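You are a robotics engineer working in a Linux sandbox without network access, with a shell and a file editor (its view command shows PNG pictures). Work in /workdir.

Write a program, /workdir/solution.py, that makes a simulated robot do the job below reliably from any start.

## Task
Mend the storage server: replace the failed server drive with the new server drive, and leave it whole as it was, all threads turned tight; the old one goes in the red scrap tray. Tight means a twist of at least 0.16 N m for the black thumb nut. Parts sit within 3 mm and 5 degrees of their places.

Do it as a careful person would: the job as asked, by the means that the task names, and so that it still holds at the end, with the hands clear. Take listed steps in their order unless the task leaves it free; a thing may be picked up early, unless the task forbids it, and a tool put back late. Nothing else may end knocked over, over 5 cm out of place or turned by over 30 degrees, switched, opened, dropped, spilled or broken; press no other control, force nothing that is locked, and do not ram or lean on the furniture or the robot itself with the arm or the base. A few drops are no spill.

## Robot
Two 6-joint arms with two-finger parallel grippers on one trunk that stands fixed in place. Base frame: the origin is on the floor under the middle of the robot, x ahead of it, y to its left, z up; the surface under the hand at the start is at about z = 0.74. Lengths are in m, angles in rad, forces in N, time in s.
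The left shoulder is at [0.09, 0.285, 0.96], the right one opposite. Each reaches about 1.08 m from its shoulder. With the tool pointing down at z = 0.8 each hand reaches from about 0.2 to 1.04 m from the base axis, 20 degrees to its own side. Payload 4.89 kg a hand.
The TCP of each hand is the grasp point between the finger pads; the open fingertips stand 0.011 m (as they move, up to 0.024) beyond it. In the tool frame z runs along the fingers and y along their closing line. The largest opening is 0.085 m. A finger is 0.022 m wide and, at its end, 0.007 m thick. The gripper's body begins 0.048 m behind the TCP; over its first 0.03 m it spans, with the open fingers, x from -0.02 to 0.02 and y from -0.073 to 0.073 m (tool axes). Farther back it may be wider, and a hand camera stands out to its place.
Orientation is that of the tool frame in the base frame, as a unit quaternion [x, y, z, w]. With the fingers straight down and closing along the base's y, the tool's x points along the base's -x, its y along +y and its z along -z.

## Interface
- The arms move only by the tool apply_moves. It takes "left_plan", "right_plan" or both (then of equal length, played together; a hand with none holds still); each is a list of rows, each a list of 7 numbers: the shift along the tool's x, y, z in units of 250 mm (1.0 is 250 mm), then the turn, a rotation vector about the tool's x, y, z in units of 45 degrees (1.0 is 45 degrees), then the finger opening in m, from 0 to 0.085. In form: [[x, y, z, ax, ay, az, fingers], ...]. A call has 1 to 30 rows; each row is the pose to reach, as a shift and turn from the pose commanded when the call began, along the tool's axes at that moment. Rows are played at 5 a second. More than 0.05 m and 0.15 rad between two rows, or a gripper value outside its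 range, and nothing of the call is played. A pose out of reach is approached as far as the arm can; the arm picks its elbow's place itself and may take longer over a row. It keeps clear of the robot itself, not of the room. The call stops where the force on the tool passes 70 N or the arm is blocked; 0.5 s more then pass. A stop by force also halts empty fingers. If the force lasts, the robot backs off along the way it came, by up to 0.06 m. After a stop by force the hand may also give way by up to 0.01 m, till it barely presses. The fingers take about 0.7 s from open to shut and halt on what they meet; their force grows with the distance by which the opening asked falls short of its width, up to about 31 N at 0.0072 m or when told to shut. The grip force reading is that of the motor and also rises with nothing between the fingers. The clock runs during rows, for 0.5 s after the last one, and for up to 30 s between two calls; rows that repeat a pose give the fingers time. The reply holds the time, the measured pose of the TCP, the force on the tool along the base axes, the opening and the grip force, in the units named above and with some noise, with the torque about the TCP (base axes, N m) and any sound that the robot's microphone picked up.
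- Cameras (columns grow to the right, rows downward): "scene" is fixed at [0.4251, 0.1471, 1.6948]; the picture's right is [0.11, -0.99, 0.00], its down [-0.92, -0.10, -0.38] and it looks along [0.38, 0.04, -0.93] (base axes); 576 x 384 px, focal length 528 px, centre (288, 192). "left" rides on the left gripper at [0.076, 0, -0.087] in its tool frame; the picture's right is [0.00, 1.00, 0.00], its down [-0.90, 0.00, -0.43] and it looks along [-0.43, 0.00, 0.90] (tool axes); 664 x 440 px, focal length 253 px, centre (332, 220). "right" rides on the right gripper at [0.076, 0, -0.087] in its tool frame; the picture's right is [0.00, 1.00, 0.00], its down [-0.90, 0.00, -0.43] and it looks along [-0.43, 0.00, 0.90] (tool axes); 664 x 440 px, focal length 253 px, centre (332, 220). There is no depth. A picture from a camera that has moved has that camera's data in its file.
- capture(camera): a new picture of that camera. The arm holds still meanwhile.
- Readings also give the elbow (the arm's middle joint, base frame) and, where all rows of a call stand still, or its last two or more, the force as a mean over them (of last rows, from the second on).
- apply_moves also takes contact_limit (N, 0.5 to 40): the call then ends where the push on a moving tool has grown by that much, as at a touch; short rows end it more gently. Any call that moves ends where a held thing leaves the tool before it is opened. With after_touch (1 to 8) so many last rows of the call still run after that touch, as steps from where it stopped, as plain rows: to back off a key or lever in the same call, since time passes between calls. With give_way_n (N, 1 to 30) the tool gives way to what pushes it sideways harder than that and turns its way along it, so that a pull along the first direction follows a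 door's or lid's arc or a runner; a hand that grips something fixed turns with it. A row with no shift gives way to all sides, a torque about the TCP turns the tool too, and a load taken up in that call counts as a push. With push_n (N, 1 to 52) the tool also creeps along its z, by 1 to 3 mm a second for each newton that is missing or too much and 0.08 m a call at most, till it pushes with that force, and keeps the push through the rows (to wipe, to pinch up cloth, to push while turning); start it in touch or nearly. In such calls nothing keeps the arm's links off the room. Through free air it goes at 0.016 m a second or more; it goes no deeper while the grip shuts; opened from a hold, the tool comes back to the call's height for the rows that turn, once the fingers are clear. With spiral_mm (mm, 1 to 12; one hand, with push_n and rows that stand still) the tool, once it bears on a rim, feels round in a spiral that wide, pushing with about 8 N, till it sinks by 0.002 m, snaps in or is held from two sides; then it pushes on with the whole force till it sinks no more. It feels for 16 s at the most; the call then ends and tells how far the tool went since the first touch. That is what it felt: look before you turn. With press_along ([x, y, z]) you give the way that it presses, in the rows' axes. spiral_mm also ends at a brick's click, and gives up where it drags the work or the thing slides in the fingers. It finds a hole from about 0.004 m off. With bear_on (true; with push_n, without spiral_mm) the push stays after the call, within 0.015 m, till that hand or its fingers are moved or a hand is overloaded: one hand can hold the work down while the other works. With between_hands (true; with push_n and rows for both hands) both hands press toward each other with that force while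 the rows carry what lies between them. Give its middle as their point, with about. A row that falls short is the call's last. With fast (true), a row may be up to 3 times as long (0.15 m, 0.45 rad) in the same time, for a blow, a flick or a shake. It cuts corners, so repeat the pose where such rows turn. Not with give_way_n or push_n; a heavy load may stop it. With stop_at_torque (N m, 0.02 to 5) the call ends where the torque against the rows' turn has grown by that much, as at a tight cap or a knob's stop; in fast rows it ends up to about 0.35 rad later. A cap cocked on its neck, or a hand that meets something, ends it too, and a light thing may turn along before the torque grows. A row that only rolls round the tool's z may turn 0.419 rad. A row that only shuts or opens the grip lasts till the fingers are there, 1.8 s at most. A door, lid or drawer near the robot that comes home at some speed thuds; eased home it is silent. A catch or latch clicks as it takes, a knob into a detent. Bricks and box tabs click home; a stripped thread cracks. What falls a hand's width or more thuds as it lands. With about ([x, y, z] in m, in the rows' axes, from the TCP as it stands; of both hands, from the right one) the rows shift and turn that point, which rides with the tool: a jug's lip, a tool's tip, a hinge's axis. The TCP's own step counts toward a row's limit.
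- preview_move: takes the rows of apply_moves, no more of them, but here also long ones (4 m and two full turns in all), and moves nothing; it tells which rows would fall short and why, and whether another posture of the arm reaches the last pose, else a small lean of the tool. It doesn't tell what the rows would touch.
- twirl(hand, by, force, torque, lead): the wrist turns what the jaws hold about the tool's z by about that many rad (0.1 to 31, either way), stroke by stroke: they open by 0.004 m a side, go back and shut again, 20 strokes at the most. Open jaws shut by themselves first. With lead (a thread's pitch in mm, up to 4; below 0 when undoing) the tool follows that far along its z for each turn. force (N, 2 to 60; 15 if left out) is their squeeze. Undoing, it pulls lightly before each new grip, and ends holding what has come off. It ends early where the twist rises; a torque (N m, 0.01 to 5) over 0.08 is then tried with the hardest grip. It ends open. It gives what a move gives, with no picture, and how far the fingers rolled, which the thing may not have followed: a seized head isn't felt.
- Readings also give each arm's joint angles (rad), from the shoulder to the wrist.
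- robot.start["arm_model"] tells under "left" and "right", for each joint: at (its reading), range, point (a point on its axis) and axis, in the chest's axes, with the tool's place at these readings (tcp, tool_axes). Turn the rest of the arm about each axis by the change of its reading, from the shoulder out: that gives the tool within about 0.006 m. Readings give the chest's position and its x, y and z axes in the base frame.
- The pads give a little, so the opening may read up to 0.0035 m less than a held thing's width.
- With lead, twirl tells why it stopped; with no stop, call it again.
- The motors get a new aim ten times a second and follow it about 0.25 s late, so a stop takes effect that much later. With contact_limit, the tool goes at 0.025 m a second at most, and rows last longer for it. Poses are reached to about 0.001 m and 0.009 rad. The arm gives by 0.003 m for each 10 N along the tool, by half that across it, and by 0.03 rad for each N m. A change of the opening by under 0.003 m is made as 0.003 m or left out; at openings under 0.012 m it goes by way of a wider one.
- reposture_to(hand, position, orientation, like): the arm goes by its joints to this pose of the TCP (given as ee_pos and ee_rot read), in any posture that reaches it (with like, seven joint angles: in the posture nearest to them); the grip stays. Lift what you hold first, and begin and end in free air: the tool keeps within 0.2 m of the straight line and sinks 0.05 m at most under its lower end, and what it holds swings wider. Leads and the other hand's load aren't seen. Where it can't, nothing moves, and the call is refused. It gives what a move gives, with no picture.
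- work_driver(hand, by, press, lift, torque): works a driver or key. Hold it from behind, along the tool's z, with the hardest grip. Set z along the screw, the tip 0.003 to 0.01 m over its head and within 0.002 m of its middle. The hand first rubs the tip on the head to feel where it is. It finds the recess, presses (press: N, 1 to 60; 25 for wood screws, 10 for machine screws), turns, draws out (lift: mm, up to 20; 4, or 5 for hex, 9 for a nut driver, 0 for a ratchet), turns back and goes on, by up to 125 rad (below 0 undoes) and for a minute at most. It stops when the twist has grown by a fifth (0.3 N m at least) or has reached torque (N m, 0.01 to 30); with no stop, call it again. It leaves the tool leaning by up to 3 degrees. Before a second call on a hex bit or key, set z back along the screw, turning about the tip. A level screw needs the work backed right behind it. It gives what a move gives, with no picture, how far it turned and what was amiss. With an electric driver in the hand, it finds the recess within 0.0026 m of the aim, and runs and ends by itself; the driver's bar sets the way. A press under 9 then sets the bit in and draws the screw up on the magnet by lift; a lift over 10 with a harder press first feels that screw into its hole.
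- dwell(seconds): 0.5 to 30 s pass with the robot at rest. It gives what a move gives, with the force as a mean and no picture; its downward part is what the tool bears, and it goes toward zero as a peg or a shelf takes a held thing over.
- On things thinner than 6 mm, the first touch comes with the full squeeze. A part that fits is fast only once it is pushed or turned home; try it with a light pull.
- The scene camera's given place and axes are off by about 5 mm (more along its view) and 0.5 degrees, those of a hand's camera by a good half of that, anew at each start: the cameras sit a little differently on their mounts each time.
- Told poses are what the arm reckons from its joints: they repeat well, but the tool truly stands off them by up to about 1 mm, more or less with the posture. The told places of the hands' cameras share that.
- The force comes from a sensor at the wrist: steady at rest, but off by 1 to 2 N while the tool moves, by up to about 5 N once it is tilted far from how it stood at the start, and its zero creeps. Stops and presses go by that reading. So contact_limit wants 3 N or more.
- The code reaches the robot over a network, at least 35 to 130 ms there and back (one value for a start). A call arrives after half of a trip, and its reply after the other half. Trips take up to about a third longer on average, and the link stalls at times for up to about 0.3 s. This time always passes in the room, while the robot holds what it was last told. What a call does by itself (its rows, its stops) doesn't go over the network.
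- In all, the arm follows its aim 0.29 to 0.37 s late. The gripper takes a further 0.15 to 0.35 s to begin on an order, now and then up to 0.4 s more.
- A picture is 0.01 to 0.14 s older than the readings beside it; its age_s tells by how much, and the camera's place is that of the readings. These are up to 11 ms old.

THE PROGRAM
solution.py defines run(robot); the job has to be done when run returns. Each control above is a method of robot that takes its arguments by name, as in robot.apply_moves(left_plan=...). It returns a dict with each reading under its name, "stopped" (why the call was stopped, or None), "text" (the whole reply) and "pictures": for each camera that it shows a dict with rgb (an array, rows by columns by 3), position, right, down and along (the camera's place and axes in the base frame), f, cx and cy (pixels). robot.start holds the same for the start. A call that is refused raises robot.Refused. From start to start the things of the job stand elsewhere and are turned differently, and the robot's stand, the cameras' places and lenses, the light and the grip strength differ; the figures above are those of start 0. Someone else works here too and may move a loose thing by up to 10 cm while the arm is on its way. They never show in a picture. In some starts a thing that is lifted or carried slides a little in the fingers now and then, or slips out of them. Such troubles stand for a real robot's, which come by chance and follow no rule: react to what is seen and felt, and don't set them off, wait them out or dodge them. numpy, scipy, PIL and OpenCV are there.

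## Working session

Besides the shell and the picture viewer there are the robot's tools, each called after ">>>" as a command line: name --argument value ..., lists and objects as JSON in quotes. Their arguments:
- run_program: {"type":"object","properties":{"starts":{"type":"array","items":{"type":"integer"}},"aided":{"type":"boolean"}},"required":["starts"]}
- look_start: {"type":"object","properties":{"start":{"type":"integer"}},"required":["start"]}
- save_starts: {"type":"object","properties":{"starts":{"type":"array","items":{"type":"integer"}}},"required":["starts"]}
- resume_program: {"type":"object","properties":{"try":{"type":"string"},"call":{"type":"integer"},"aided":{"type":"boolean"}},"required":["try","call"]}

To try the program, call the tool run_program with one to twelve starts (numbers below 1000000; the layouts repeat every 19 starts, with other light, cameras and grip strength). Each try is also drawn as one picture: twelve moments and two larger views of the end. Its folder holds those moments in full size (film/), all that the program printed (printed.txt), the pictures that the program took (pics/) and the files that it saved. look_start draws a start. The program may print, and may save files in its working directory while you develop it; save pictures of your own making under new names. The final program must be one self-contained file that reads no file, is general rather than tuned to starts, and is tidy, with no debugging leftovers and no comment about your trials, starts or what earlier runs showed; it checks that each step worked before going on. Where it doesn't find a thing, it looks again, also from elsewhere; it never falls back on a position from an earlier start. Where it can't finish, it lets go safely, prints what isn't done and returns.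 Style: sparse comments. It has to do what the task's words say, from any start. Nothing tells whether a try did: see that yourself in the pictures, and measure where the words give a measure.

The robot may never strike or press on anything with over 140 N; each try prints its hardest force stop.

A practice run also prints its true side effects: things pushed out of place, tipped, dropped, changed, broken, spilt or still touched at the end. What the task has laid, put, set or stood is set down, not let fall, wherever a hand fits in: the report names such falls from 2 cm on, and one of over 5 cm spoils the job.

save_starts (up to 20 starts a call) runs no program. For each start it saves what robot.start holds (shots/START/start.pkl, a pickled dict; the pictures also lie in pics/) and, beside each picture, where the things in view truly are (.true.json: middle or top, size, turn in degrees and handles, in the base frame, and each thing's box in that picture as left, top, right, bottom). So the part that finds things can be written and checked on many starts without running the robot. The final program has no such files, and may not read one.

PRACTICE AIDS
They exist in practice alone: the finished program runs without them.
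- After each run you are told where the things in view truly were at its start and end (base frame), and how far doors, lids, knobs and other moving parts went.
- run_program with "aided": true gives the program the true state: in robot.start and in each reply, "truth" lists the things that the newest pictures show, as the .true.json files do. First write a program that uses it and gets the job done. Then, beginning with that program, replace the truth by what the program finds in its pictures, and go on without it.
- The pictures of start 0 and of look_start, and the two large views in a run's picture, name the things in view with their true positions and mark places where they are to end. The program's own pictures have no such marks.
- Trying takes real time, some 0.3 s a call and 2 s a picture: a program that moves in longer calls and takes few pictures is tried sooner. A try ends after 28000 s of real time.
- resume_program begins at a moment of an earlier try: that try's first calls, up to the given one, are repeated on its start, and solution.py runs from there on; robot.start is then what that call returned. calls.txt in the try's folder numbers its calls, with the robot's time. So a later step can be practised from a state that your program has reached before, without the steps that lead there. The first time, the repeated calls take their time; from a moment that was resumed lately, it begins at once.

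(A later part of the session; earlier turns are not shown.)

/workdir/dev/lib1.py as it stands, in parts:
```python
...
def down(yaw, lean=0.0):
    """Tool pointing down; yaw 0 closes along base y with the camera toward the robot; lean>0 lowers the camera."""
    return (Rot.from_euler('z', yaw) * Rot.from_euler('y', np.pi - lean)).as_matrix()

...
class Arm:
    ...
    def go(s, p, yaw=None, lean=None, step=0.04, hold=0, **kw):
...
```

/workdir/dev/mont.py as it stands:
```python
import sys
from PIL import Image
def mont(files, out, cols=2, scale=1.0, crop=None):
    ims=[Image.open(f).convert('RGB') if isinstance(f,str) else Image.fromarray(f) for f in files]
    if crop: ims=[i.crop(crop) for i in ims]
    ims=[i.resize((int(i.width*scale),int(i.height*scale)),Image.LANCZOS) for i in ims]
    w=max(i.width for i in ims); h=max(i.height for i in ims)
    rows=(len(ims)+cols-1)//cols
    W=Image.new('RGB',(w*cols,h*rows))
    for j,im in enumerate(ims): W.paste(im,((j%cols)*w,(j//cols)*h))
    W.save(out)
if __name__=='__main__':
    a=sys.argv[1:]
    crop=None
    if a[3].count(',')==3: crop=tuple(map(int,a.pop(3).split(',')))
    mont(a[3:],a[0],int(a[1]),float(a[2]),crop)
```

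View /workdir/tmp/a.png

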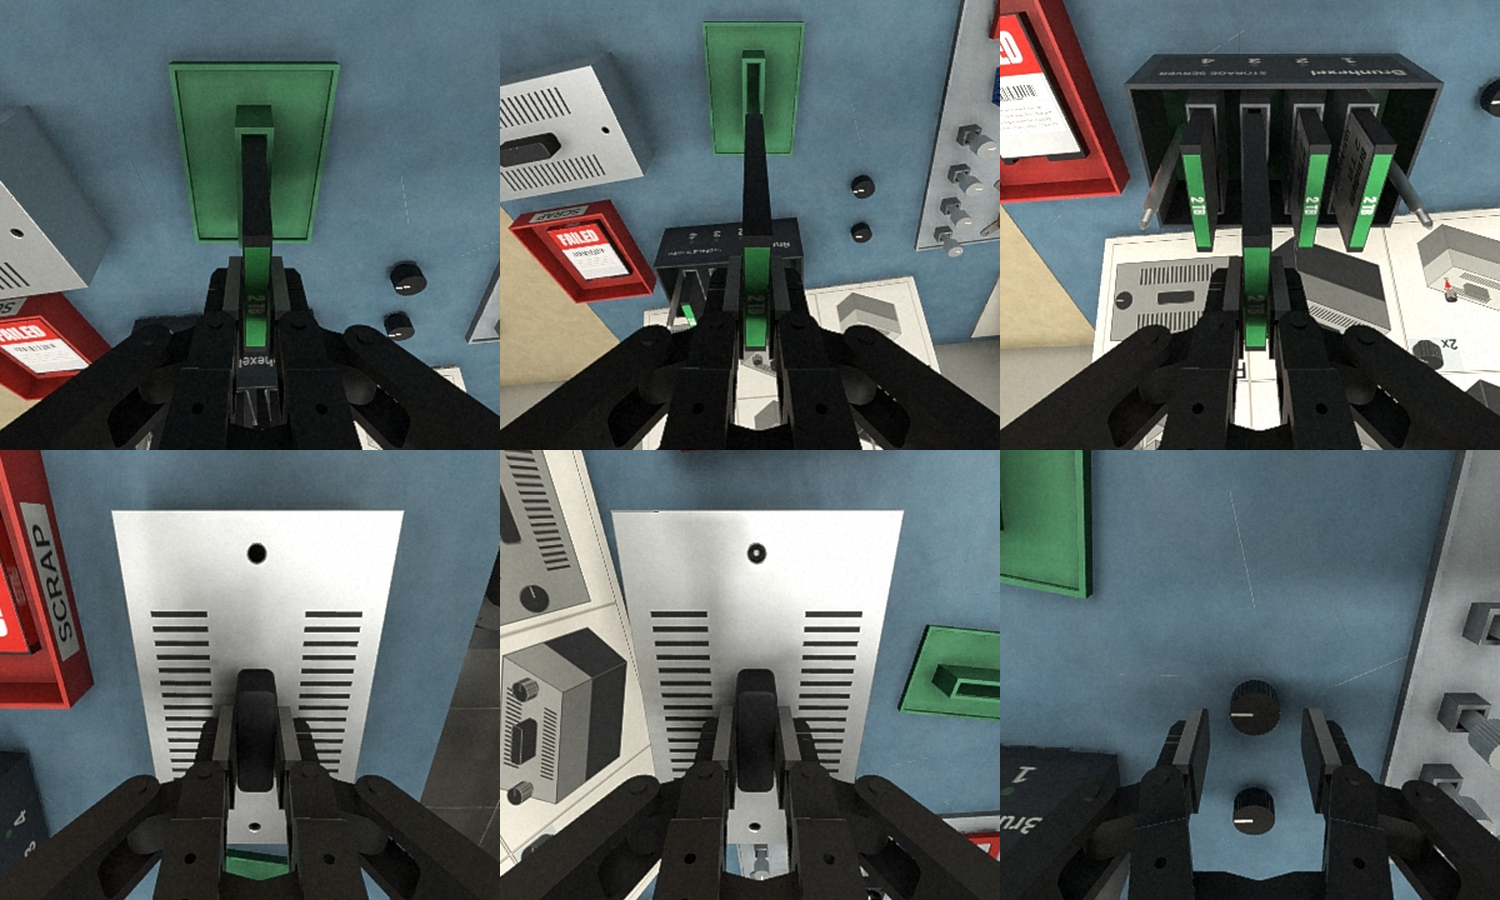

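```bash
cd /workdir; cat >> dev/lib1.py <<'EOF'

def slack(hand, p, R):
    side = 1 if hand == 'left' else -1
    v = np.asarray(p) - 0.242 * R[:, 2] - [0.06, 0.42 * side, 0.96]
    az = np.arctan2(v[1], v[0]) + side * np.arcsin(0.134 / np.hypot(v[0], v[1]))
    n = np.array([-np.sin(az), np.cos(az), 0])
    a = np.cross(R[:, 2], n); a /= np.linalg.norm(a)
    v = v - 0.1 * a
    return 0.817 - np.linalg.norm(v - n * (v @ n))
def within(hand, p, R):
    p = np.array(p, float)
    b = np.array([0.06, 0.42 if hand == 'left' else -0.42])
    while slack(hand, p, R) < 0.015:
        p[:2] += 0.005 * (b - p[:2]) / np.linalg.norm(b - p[:2])
    return p
EOF
cat > dev/e6.py <<'EOF'
def run(robot):
    A = {h: Arm(robot, h) for h in ('left', 'right')}
    T = {}
    def note(r):
        for t in r['truth']: T.setdefault(t['name'] + ('*' if 'top' in t else ''), t)
    note(robot.start)
    out = []
    def look(a, tag):
        p = a.look(); note(a.cap)
        out.append(dict(tag=tag, hand=a.hand, pic=p, p=a.p, R=a.R, w=a.w, truth=a.cap['truth']))
    for h, s in (('left', 1), ('right', -1)):
        A[h].go([0.68, 0.22 * s, 1.15], 0, 0)
    for h in A: look(A[h], 'survey')
    S = T['server hood']; c = np.array(S['centre'][:2]); yaw = np.radians(S['yaw'] + 90)
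    order = sorted(A, key=lambda h: -slack(h, [*c, 0.93], down(0)))
    park = lambda h: A[h].go([0.45, 0.48 if h == 'left' else -0.48, 1.12], 0, 0)
    park(order[1])
    for h in order:
        a = A[h]
        for z, dy, ln in ((1.0, 0, 0), (0.93, -np.pi / 2, 0), (0.93, 0, 0), (0.93, np.pi / 2, 0), (0.94, 0, 0.4)):
            if h == order[1] and dy < 0: continue
            R = down(yaw + dy, ln)
            a.go(within(h, [*c, z], R), yaw + dy, ln); look(a, 'hood')
        if h == 'left' and 'server drive' in T:
            D = T['server drive']; d = np.array(D['centre'][:2]); dy = np.radians(D['yaw'] + 90)
            a.go(a.p + [0, 0, 0.02])
            a.go(within(h, [*d, 0.96], down(dy, 0.26)), dy, 0.26); look(a, 'drive')
            a.go(within(h, [*d, 0.91], down(dy, 0.26)), dy, 0.26); look(a, 'drive')
        if h == 'right':
            t = T['red scrap tray*']['top']
            a.go(within(h, [*t[:2], 0.96], down(0)), 0, 0); look(a, 'tray')
        a.go(a.p + [0, 0, 0.05])
        if h == order[0]: park(h)
    pickle.dump(dict(views=out, truth=T, scene=robot.start['pictures']['scene']), open('views.pkl', 'wb'))
EOF
cat dev/lib1.py dev/e6.py > solution.py
```

```text
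(no output)
```

>>> run_program --starts '[0,3,4,7,8,9,12,18]' --aided true

```text
start 0: the program ran to its end; ended at 48 s after 33 calls; force stops 0; side effects: none; picture: runs/010_start0/film.png
truly, at the start (base frame, m): storage server middle [0.828, 0.116, 0.804], turned -95.0 degrees; server hood middle [0.828, 0.116, 0.844], turned -95.0 degrees; server drive middle [0.632, 0.178, 0.794], turned -101.0 degrees; black thumb nut middle [0.834, 0.186, 0.867], turned -95.0 degrees; black thumb nut middle [0.822, 0.047, 0.867], turned -95.0 degrees; red scrap tray top [0.79, -0.073, 0.744], turned -90.0 degrees; tall thumb nut middle [0.708, 0.383, 0.763], turned 90.0 degrees; tall thumb nut middle [0.753, 0.383, 0.763], turned 90.0 degrees; blue heat sink middle [0.662, 0.413, 0.752], turned -82.0 degrees; gold heat sink middle [0.654, 0.487, 0.756], turned -94.0 degrees; socket frame middle [0.594, 0.407, 0.751], turned -90.0 degrees; processor middle [0.592, 0.489, 0.755], turned 0.0 degrees; cooler fan middle [0.72, 0.479, 0.751], turned -95.0 degrees; cooler tray middle [0.71, 0.443, 0.748], turned -90.0 degrees; tall thumb nut middle [0.798, 0.383, 0.763], turned 90.0 degrees; tall thumb nut middle [0.843, 0.383, 0.763], turned 90.0 degrees
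truly, at the end (base frame, m): storage server middle [0.828, 0.116, 0.804], turned -95.0 degrees; server hood middle [0.828, 0.116, 0.844], turned -95.0 degrees; server drive middle [0.632, 0.178, 0.794], turned -101.0 degrees; black thumb nut middle [0.834, 0.186, 0.867], turned -95.0 degrees; black thumb nut middle [0.822, 0.047, 0.867], turned -95.0 degrees; red scrap tray top [0.79, -0.073, 0.744], turned -90.0 degrees; red scrap tray middle [0.79, -0.073, 0.754], turned -90.0 degrees; server leaflet middle [1.027, 0.15, 0.873], turned -89.0 degrees; return label middle [0.843, -0.404, 0.815], turned -90.0 degrees; processor middle [0.592, 0.489, 0.755], turned 0.0 degrees; drive holder middle [0.632, 0.178, 0.757], turned -101.0 degrees; socket frame middle [0.594, 0.407, 0.751], turned -90.0 degrees; memory box middle [0.718, -0.379, 0.75], turned -87.0 degrees; label feeder middle [0.869, -0.404, 0.777], turned -90.0 degrees; gold heat sink middle [0.654, 0.487, 0.756], turned -94.0 degrees; charger box middle [0.608, -0.364, 0.757], turned -2.0 degrees
truly, parts that move: brown carton left bottom flap turns from 90 (shut) to 0 (open) degrees: 0 at the start, 0 to 0 on the way, 0 at the end; brown carton front bottom flap turns from 90 (shut) to 0 (open) degrees: 0 at the start, 0 to 0 on the way, 0 at the end

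start 3: the program ran to its end; ended at 44 s after 33 calls; force stops 0; side effects: none; picture: runs/010_start3/film.png
truly, at the start (base frame, m): storage server middle [0.662, 0.008, 0.804], turned -82.0 degrees; server hood middle [0.662, 0.008, 0.844], turned -82.0 degrees; server drive middle [0.655, 0.161, 0.794], turned -93.0 degrees; black thumb nut middle [0.652, 0.077, 0.867], turned -82.0 degrees; black thumb nut middle [0.672, -0.061, 0.867], turned -82.0 degrees; red scrap tray top [0.69, -0.173, 0.744], turned -90.0 degrees; socket frame middle [0.494, 0.307, 0.751], turned -90.0 degrees; tall thumb nut middle [0.608, 0.283, 0.763], turned 90.0 degrees; blue heat sink middle [0.562, 0.313, 0.752], turned -82.0 degrees; processor middle [0.492, 0.389, 0.755], turned 0.0 degrees; gold heat sink middle [0.554, 0.387, 0.756], turned -94.0 degrees; tall thumb nut middle [0.653, 0.283, 0.763], turned 90.0 degrees; red scrap tray middle [0.69, -0.173, 0.754], turned -90.0 degrees; cooler tray middle [0.61, 0.343, 0.748], turned -90.0 degrees; cooler fan middle [0.62, 0.379, 0.751], turned -95.0 degrees; tall thumb nut middle [0.698, 0.283, 0.763], turned 90.0 degrees
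truly, at the end (base frame, m): storage server middle [0.662, 0.008, 0.804], turned -82.0 degrees; server hood middle [0.662, 0.008, 0.844], turned -82.0 degrees; server drive middle [0.655, 0.161, 0.794], turned -93.0 degrees; black thumb nut middle [0.652, 0.077, 0.867], turned -82.0 degrees; black thumb nut middle [0.672, -0.061, 0.867], turned -82.0 degrees; red scrap tray top [0.69, -0.173, 0.744], turned -90.0 degrees; red scrap tray middle [0.69, -0.173, 0.754], turned -90.0 degrees; server leaflet middle [0.899, 0.044, 0.873], turned -92.0 degrees; processor middle [0.492, 0.389, 0.755], turned 0.0 degrees; return label middle [0.743, -0.504, 0.815], turned -90.0 degrees; gold heat sink middle [0.554, 0.387, 0.756], turned -94.0 degrees; memory box middle [0.618, -0.479, 0.75], turned -87.0 degrees; socket frame middle [0.494, 0.307, 0.751], turned -90.0 degrees; label feeder middle [0.769, -0.504, 0.777], turned -90.0 degrees; cooler fan middle [0.62, 0.379, 0.751], turned -95.0 degrees; blue heat sink middle [0.562, 0.313, 0.752], turned -82.0 degrees

start 4: the program ran to its end; ended at 44 s after 33 calls; force stops 0; side effects: none; picture: runs/010_start4/film.png
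truly, at the start (base frame, m): storage server middle [0.569, 0.062, 0.804], turned -123.0 degrees; server hood middle [0.569, 0.062, 0.844], turned -123.0 degrees; server drive middle [0.548, 0.225, 0.794], turned -93.0 degrees; black thumb nut middle [0.606, 0.121, 0.867], turned -123.0 degrees; black thumb nut middle [0.531, 0.003, 0.867], turned -123.0 degrees; red scrap tray top [0.69, -0.123, 0.744], turned -90.0 degrees; red scrap tray middle [0.69, -0.123, 0.754], turned -90.0 degrees; tall thumb nut middle [0.608, 0.333, 0.763], turned 90.0 degrees; tall thumb nut middle [0.653, 0.333, 0.763], turned 90.0 degrees; tall thumb nut middle [0.698, 0.333, 0.763], turned 90.0 degrees; blue heat sink middle [0.562, 0.363, 0.752], turned -82.0 degrees; gold heat sink middle [0.554, 0.437, 0.756], turned -94.0 degrees; cooler fan middle [0.62, 0.429, 0.751], turned -95.0 degrees; cooler tray middle [0.61, 0.393, 0.748], turned -90.0 degrees; tall thumb nut middle [0.743, 0.333, 0.763], turned 90.0 degrees; socket frame middle [0.494, 0.357, 0.751], turned -90.0 degrees
truly, at the end (base frame, m): storage server middle [0.569, 0.062, 0.804], turned -123.0 degrees; server hood middle [0.569, 0.062, 0.844], turned -123.0 degrees; server drive middle [0.548, 0.225, 0.794], turned -93.0 degrees; black thumb nut middle [0.606, 0.121, 0.867], turned -123.0 degrees; black thumb nut middle [0.531, 0.003, 0.867], turned -123.0 degrees; red scrap tray top [0.69, -0.123, 0.744], turned -90.0 degrees; red scrap tray middle [0.69, -0.123, 0.754], turned -90.0 degrees; server leaflet middle [0.918, 0.038, 0.873], turned -88.0 degrees; processor middle [0.492, 0.439, 0.755], turned 0.0 degrees; gold heat sink middle [0.554, 0.437, 0.756], turned -94.0 degrees; return label middle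 [0.743, -0.454, 0.815], turned -90.0 degrees; socket frame middle [0.494, 0.357, 0.751], turned -90.0 degrees; blue heat sink middle [0.562, 0.363, 0.752], turned -82.0 degrees; memory box middle [0.618, -0.429, 0.75], turned -87.0 degrees; cooler fan middle [0.62, 0.429, 0.751], turned -95.0 degrees; tall thumb nut middle [0.608, 0.333, 0.763], turned 90.0 degrees

start 7: the program ran to its end; ended at 46 s after 33 calls; force stops 0; side effects: none; picture: runs/010_start7/film.png
truly, at the start (base frame, m): storage server middle [0.83, 0.108, 0.804], turned -100.0 degrees; server hood middle [0.83, 0.108, 0.844], turned -100.0 degrees; server drive middle [0.882, 0.276, 0.794], turned -70.0 degrees; black thumb nut middle [0.842, 0.177, 0.867], turned -100.0 degrees; black thumb nut middle [0.818, 0.04, 0.867], turned -100.0 degrees; red scrap tray top [0.84, -0.073, 0.744], turned -90.0 degrees; socket frame middle [0.644, 0.407, 0.751], turned -90.0 degrees; processor middle [0.642, 0.489, 0.755], turned 0.0 degrees; tall thumb nut middle [0.758, 0.383, 0.763], turned 90.0 degrees; blue heat sink middle [0.712, 0.413, 0.752], turned -82.0 degrees; charger box middle [0.658, -0.364, 0.757], turned -2.0 degrees; gold heat sink middle [0.704, 0.487, 0.756], turned -94.0 degrees; red scrap tray middle [0.84, -0.073, 0.754], turned -90.0 degrees; tall thumb nut middle [0.803, 0.383, 0.763], turned 90.0 degrees; cooler tray middle [0.76, 0.443, 0.748], turned -90.0 degrees
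truly, at the end (base frame, m): storage server middle [0.83, 0.108, 0.804], turned -100.0 degrees; server hood middle [0.83, 0.108, 0.844], turned -100.0 degrees; server drive middle [0.882, 0.276, 0.794], turned -70.0 degrees; black thumb nut middle [0.842, 0.177, 0.867], turned -100.0 degrees; black thumb nut middle [0.818, 0.04, 0.867], turned -100.0 degrees; red scrap tray top [0.84, -0.073, 0.744], turned -90.0 degrees; red scrap tray middle [0.84, -0.073, 0.754], turned -90.0 degrees; server leaflet middle [1.074, 0.099, 0.873], turned -89.0 degrees; return label middle [0.893, -0.404, 0.815], turned -90.0 degrees; memory box middle [0.768, -0.379, 0.75], turned -87.0 degrees; processor middle [0.642, 0.489, 0.755], turned 0.0 degrees; label feeder middle [0.919, -0.404, 0.777], turned -90.0 degrees; socket frame middle [0.644, 0.407, 0.751], turned -90.0 degrees; charger box middle [0.658, -0.364, 0.757], turned -2.0 degrees; drive holder middle [0.882, 0.276, 0.757], turned -70.0 degrees; gold heat sink middle [0.704, 0.487, 0.756], turned -94.0 degrees
truly, parts that move: brown carton left bottom flap turns from 90 (shut) to 0 (open) degrees: 0 at the start, 0 to 0 on the way, 0 at the end

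start 8: the program ran to its end; ended at 45 s after 33 calls; force stops 0; side effects: none; picture: runs/010_start8/film.png
truly, at the start (base frame, m): storage server middle [0.829, -0.04, 0.804], turned -85.0 degrees; server hood middle [0.829, -0.04, 0.844], turned -85.0 degrees; server drive middle [0.851, 0.124, 0.794], turned -86.0 degrees; black thumb nut middle [0.823, 0.03, 0.867], turned -85.0 degrees; black thumb nut middle [0.834, -0.11, 0.867], turned -85.0 degrees; red scrap tray top [0.89, -0.223, 0.744], turned -90.0 degrees; socket frame middle [0.694, 0.257, 0.751], turned -90.0 degrees; tall thumb nut middle [0.808, 0.233, 0.763], turned 90.0 degrees; blue heat sink middle [0.762, 0.263, 0.752], turned -82.0 degrees; processor middle [0.692, 0.339, 0.755], turned 0.0 degrees; gold heat sink middle [0.754, 0.337, 0.756], turned -94.0 degrees; tall thumb nut middle [0.853, 0.233, 0.763], turned 90.0 degrees; cooler tray middle [0.81, 0.293, 0.748], turned -90.0 degrees; drive holder middle [0.851, 0.124, 0.757], turned -86.0 degrees; cooler fan middle [0.82, 0.329, 0.751], turned -95.0 degrees; tall thumb nut middle [0.898, 0.233, 0.763], turned 90.0 degrees
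truly, at the end (base frame, m): storage server middle [0.829, -0.04, 0.804], turned -85.0 degrees; server hood middle [0.829, -0.04, 0.844], turned -85.0 degrees; server drive middle [0.851, 0.124, 0.794], turned -86.0 degrees; black thumb nut middle [0.823, 0.03, 0.867], turned -85.0 degrees; black thumb nut middle [0.834, -0.11, 0.867], turned -85.0 degrees; red scrap tray top [0.89, -0.223, 0.744], turned -90.0 degrees; drive holder middle [0.851, 0.124, 0.757], turned -86.0 degrees; tall thumb nut middle [0.853, 0.233, 0.763], turned 90.0 degrees; tall thumb nut middle [0.808, 0.233, 0.763], turned 90.0 degrees; tall thumb nut middle [0.898, 0.233, 0.763], turned 90.0 degrees; tall thumb nut middle [0.943, 0.233, 0.763], turned 90.0 degrees; blue heat sink middle [0.762, 0.263, 0.752], turned -82.0 degrees; cooler tray middle [0.81, 0.293, 0.748], turned -90.0 degrees; socket frame middle [0.694, 0.257, 0.751], turned -90.0 degrees; copper heat sink middle [0.916, 0.325, 0.76], turned -87.0 degrees; cooler fan middle [0.82, 0.329, 0.751], turned -95.0 degrees

start 9: the program ran to its end; ended at 46 s after 33 calls; force stops 0; side effects: none; picture: runs/010_start9/film.png
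truly, at the start (base frame, m): storage server middle [0.816, -0.036, 0.804], turned -86.0 degrees; server hood middle [0.816, -0.036, 0.844], turned -86.0 degrees; server drive middle [0.95, 0.146, 0.794], turned -88.0 degrees; black thumb nut middle [0.812, 0.034, 0.867], turned -86.0 degrees; black thumb nut middle [0.821, -0.106, 0.867], turned -86.0 degrees; red scrap tray top [0.89, -0.223, 0.744], turned -90.0 degrees; socket frame middle [0.694, 0.257, 0.751], turned -90.0 degrees; processor middle [0.692, 0.339, 0.755], turned 0.0 degrees
truly, at the end (base frame, m): storage server middle [0.816, -0.036, 0.804], turned -86.0 degrees; server hood middle [0.816, -0.036, 0.844], turned -86.0 degrees; server drive middle [0.95, 0.146, 0.794], turned -88.0 degrees; black thumb nut middle [0.812, 0.034, 0.867], turned -86.0 degrees; black thumb nut middle [0.821, -0.106, 0.867], turned -86.0 degrees; red scrap tray top [0.89, -0.223, 0.744], turned -90.0 degrees; tall thumb nut middle [0.943, 0.233, 0.763], turned 90.0 degrees; drive holder middle [0.95, 0.146, 0.757], turned -88.0 degrees; tall thumb nut middle [0.898, 0.233, 0.763], turned 90.0 degrees; tall thumb nut middle [0.853, 0.233, 0.763], turned 90.0 degrees; tall thumb nut middle [0.808, 0.233, 0.763], turned 90.0 degrees; copper heat sink middle [0.916, 0.325, 0.76], turned -87.0 degrees; server leaflet middle [1.129, -0.055, 0.873], turned -90.0 degrees; cooler tray middle [0.81, 0.293, 0.748], turned -90.0 degrees; blue heat sink middle [0.762, 0.263, 0.752], turned -82.0 degrees; cooler fan middle [0.82, 0.329, 0.751], turned -95.0 degrees

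start 12: the program ran to its end; ended at 43 s after 33 calls; force stops 0; side effects: none; picture: runs/010_start12/film.png
truly, at the start (base frame, m): storage server middle [0.55, -0.074, 0.804], turned -117.0 degrees; server hood middle [0.55, -0.074, 0.844], turned -117.0 degrees; server drive middle [0.741, 0.111, 0.794], turned -105.0 degrees; black thumb nut middle [0.583, -0.012, 0.867], turned -117.0 degrees; black thumb nut middle [0.518, -0.137, 0.867], turned -117.0 degrees; red scrap tray top [0.735, -0.166, 0.744], turned -16.0 degrees; tall thumb nut middle [0.608, 0.233, 0.763], turned 90.0 degrees; tall thumb nut middle [0.653, 0.233, 0.763], turned 90.0 degrees; tall thumb nut middle [0.698, 0.233, 0.763], turned 90.0 degrees; blue heat sink middle [0.562, 0.263, 0.752], turned -82.0 degrees; tall thumb nut middle [0.743, 0.233, 0.763], turned 90.0 degrees; cooler tray middle [0.61, 0.293, 0.748], turned -90.0 degrees; socket frame middle [0.494, 0.257, 0.751], turned -90.0 degrees; cooler fan middle [0.62, 0.329, 0.751], turned -95.0 degrees; gold heat sink middle [0.554, 0.337, 0.756], turned -94.0 degrees; copper heat sink middle [0.716, 0.325, 0.76], turned -87.0 degrees
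truly, at the end (base frame, m): storage server middle [0.55, -0.074, 0.804], turned -117.0 degrees; server hood middle [0.55, -0.074, 0.844], turned -117.0 degrees; server drive middle [0.741, 0.111, 0.794], turned -105.0 degrees; black thumb nut middle [0.583, -0.012, 0.867], turned -117.0 degrees; black thumb nut middle [0.518, -0.137, 0.867], turned -117.0 degrees; red scrap tray top [0.735, -0.166, 0.744], turned -16.0 degrees; drive holder middle [0.741, 0.111, 0.757], turned -105.0 degrees; tall thumb nut middle [0.743, 0.233, 0.763], turned 90.0 degrees; tall thumb nut middle [0.698, 0.233, 0.763], turned 90.0 degrees; tall thumb nut middle [0.653, 0.233, 0.763], turned 90.0 degrees; tall thumb nut middle [0.608, 0.233, 0.763], turned 90.0 degrees; server leaflet middle [0.929, -0.055, 0.873], turned -90.0 degrees; copper heat sink middle [0.716, 0.325, 0.76], turned -87.0 degrees; blue heat sink middle [0.562, 0.263, 0.752], turned -82.0 degrees; cooler tray middle [0.61, 0.293, 0.748], turned -90.0 degrees; cooler fan middle [0.62, 0.329, 0.751], turned -95.0 degrees

start 18: the program ran to its end; ended at 47 s after 33 calls; force stops 0; side effects: none; picture: runs/010_start18/film.png
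truly, at the start (base frame, m): storage server middle [0.69, 0.053, 0.804], turned -32.0 degrees; server hood middle [0.69, 0.053, 0.844], turned -32.0 degrees; server drive middle [0.613, 0.225, 0.794], turned -92.0 degrees; black thumb nut middle [0.631, 0.09, 0.867], turned -32.0 degrees; black thumb nut middle [0.749, 0.016, 0.867], turned -32.0 degrees; red scrap tray top [0.74, -0.123, 0.744], turned -90.0 degrees; tall thumb nut middle [0.658, 0.333, 0.763], turned 90.0 degrees; tall thumb nut middle [0.703, 0.333, 0.763], turned 90.0 degrees; tall thumb nut middle [0.748, 0.333, 0.763], turned 90.0 degrees; blue heat sink middle [0.612, 0.363, 0.752], turned -82.0 degrees; cooler fan middle [0.67, 0.429, 0.751], turned -95.0 degrees; gold heat sink middle [0.604, 0.437, 0.756], turned -94.0 degrees; cooler tray middle [0.66, 0.393, 0.748], turned -90.0 degrees; tall thumb nut middle [0.793, 0.333, 0.763], turned 90.0 degrees; copper heat sink middle [0.766, 0.425, 0.76], turned -87.0 degrees; socket frame middle [0.544, 0.357, 0.751], turned -90.0 degrees
truly, at the end (base frame, m): storage server middle [0.69, 0.053, 0.804], turned -32.0 degrees; server hood middle [0.69, 0.053, 0.844], turned -32.0 degrees; server drive middle [0.613, 0.225, 0.794], turned -92.0 degrees; black thumb nut middle [0.631, 0.09, 0.867], turned -32.0 degrees; black thumb nut middle [0.749, 0.016, 0.867], turned -32.0 degrees; red scrap tray top [0.74, -0.123, 0.744], turned -90.0 degrees; red scrap tray middle [0.74, -0.123, 0.754], turned -90.0 degrees; server leaflet middle [0.98, 0.045, 0.873], turned -91.0 degrees; processor middle [0.542, 0.439, 0.755], turned 0.0 degrees; return label middle [0.793, -0.454, 0.815], turned -90.0 degrees; gold heat sink middle [0.604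, 0.437, 0.756], turned -94.0 degrees; socket frame middle [0.544, 0.357, 0.751], turned -90.0 degrees; memory box middle [0.668, -0.429, 0.75], turned -87.0 degrees; label feeder middle [0.819, -0.454, 0.777], turned -90.0 degrees; blue heat sink middle [0.612, 0.363, 0.752], turned -82.0 degrees; charger box middle [0.558, -0.414, 0.757], turned -2.0 degrees
```

```bash
cd /workdir; ls runs/*/views.pkl
```

```text
runs/010_start0/views.pkl
runs/010_start12/views.pkl
runs/010_start18/views.pkl
runs/010_start3/views.pkl
runs/010_start4/views.pkl
runs/010_start7/views.pkl
runs/010_start8/views.pkl
runs/010_start9/views.pkl
```

```bash
cd /workdir
cat > dev/vis0.py <<'EOF'
import numpy as np, cv2, json, pickle
from PIL import Image
def load(path):
    p=json.load(open(path.replace('.png','.json'))); p={k:(np.array(v) if isinstance(v,list) else v) for k,v in p.items()}
    p['rgb']=np.array(Image.open(path).convert('RGB')); return p
def proj(p,X):
    d=np.asarray(X)-p['position']; z=d@p['along']
    return np.stack([p['cx']+p['f']*(d@p['right'])/z,p['cy']+p['f']*(d@p['down'])/z],-1)
def rect(p,c,yaw,hx,hy,res):
    xs=np.arange(-hx,hx,res)+res/2; ys=np.arange(-hy,hy,res)+res/2
    X,Y=np.meshgrid(xs,ys,indexing='ij')
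    P=np.stack([c[0]+np.cos(yaw)*X-np.sin(yaw)*Y,c[1]+np.sin(yaw)*X+np.cos(yaw)*Y,np.full_like(X,c[2])],-1)
    uv=(proj(p,P)-0.5).astype(np.float32)
    return cv2.remap(p['rgb'],uv[...,0],uv[...,1],cv2.INTER_CUBIC)
def grid(im,hx,hy,res):
    im=im.copy()
    for k in range(-20,21):
        r=int(round((hx+k*0.01)/res)); c=int(round((hy+k*0.01)/res))
        if 0<=r<im.shape[0]: im[r,:12 if k else 30]=(255,255,0); 
        if 0<=c<im.shape[1]: im[:12 if k else 30,c]=(255,255,0)
    return im
EOF
python3 - <<'EOF'
import sys; sys.path.insert(0,'dev')
from vis0 import *
from mont import mont
y=np.radians(-5); a=(0.06,0.095,0.00025)
ims=[]
ims.append(grid(rect(load('runs/004_start0/pics/007_left.png'),(0.828,0.116,0.858),y,*a),*a))
import glob
F=sorted(glob.glob('runs/008_start0/pics/*left.png'))
for z in (0.85,0.81): ims.append(grid(rect(load(F[-1]),(0.828,0.116,z),y,*a),*a))
F=sorted(glob.glob('runs/004_start0/pics/*left.png'))
ims.append(grid(rect(load(F[-1]),(0.632,0.178,0.844),np.radians(-11+90),*a),*a))
mont(ims,'tmp/a.png',2)
EOF
```

```text
(no output)
```

View /workdir/tmp/a.png

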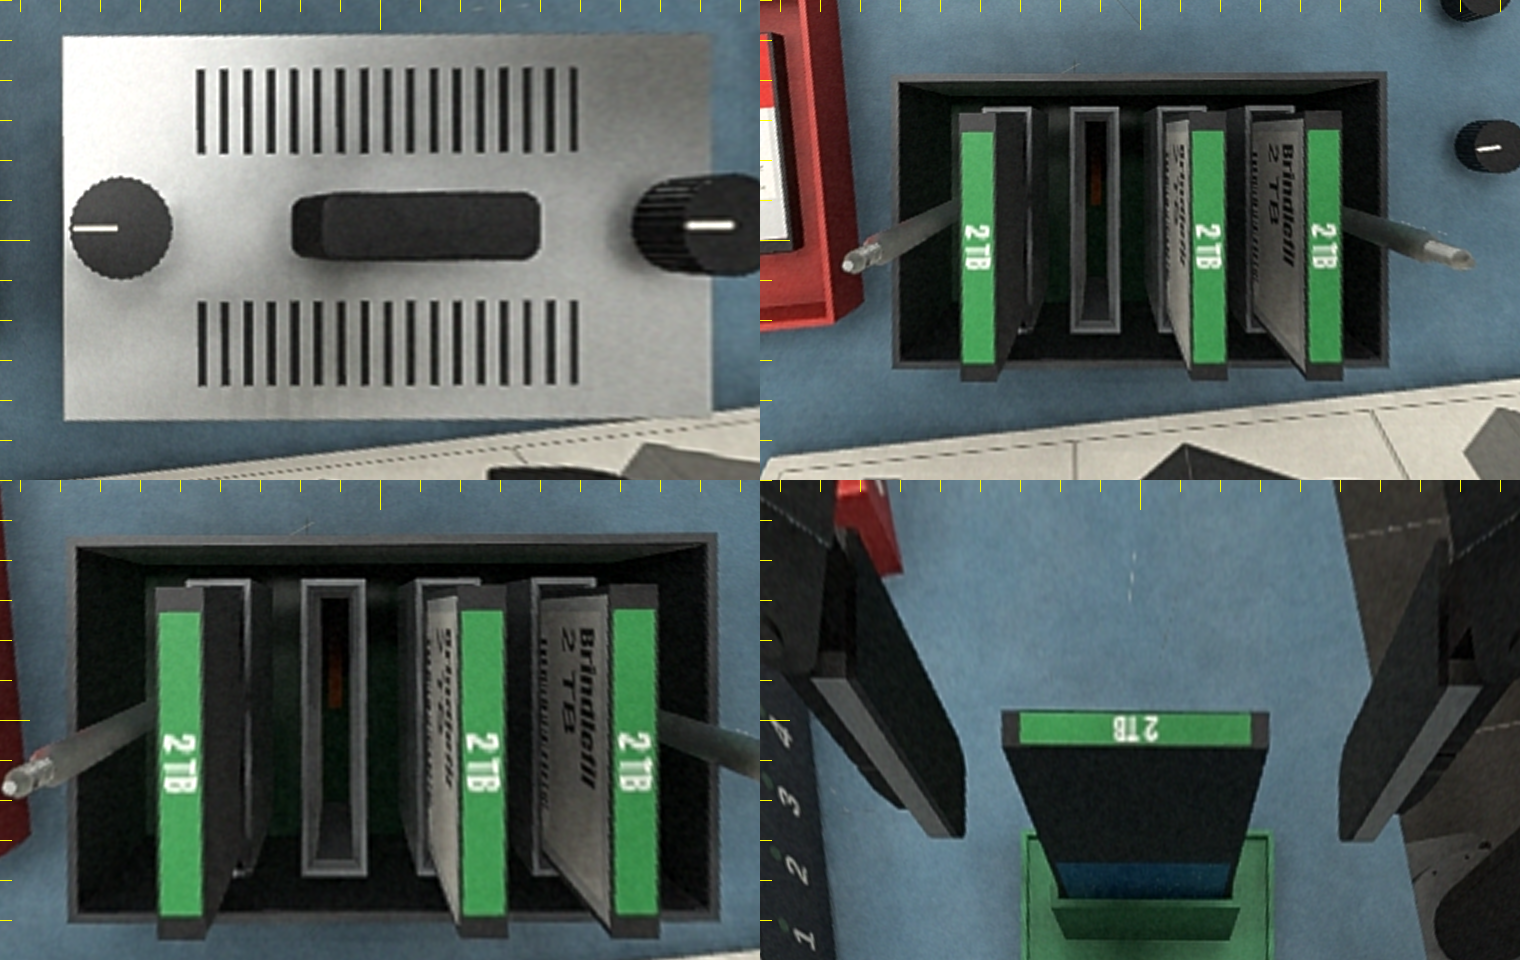

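```bash
cd /workdir; python3 - <<'EOF'
import sys; sys.path.insert(0,'dev')
from vis0 import *
from mont import mont
ims=[]
for s,k in ((3,0),(4,1),(7,0),(8,1),(9,0),(12,0),(18,1),(9,7),(7,4)):
    d=pickle.load(open(f'runs/010_start{s}/views.pkl','rb'))
    ims.append(d['views'][k]['pic']['rgb'])
mont(ims,'tmp/a.png',3,0.8)
EOF
```

```text
(no output)
```

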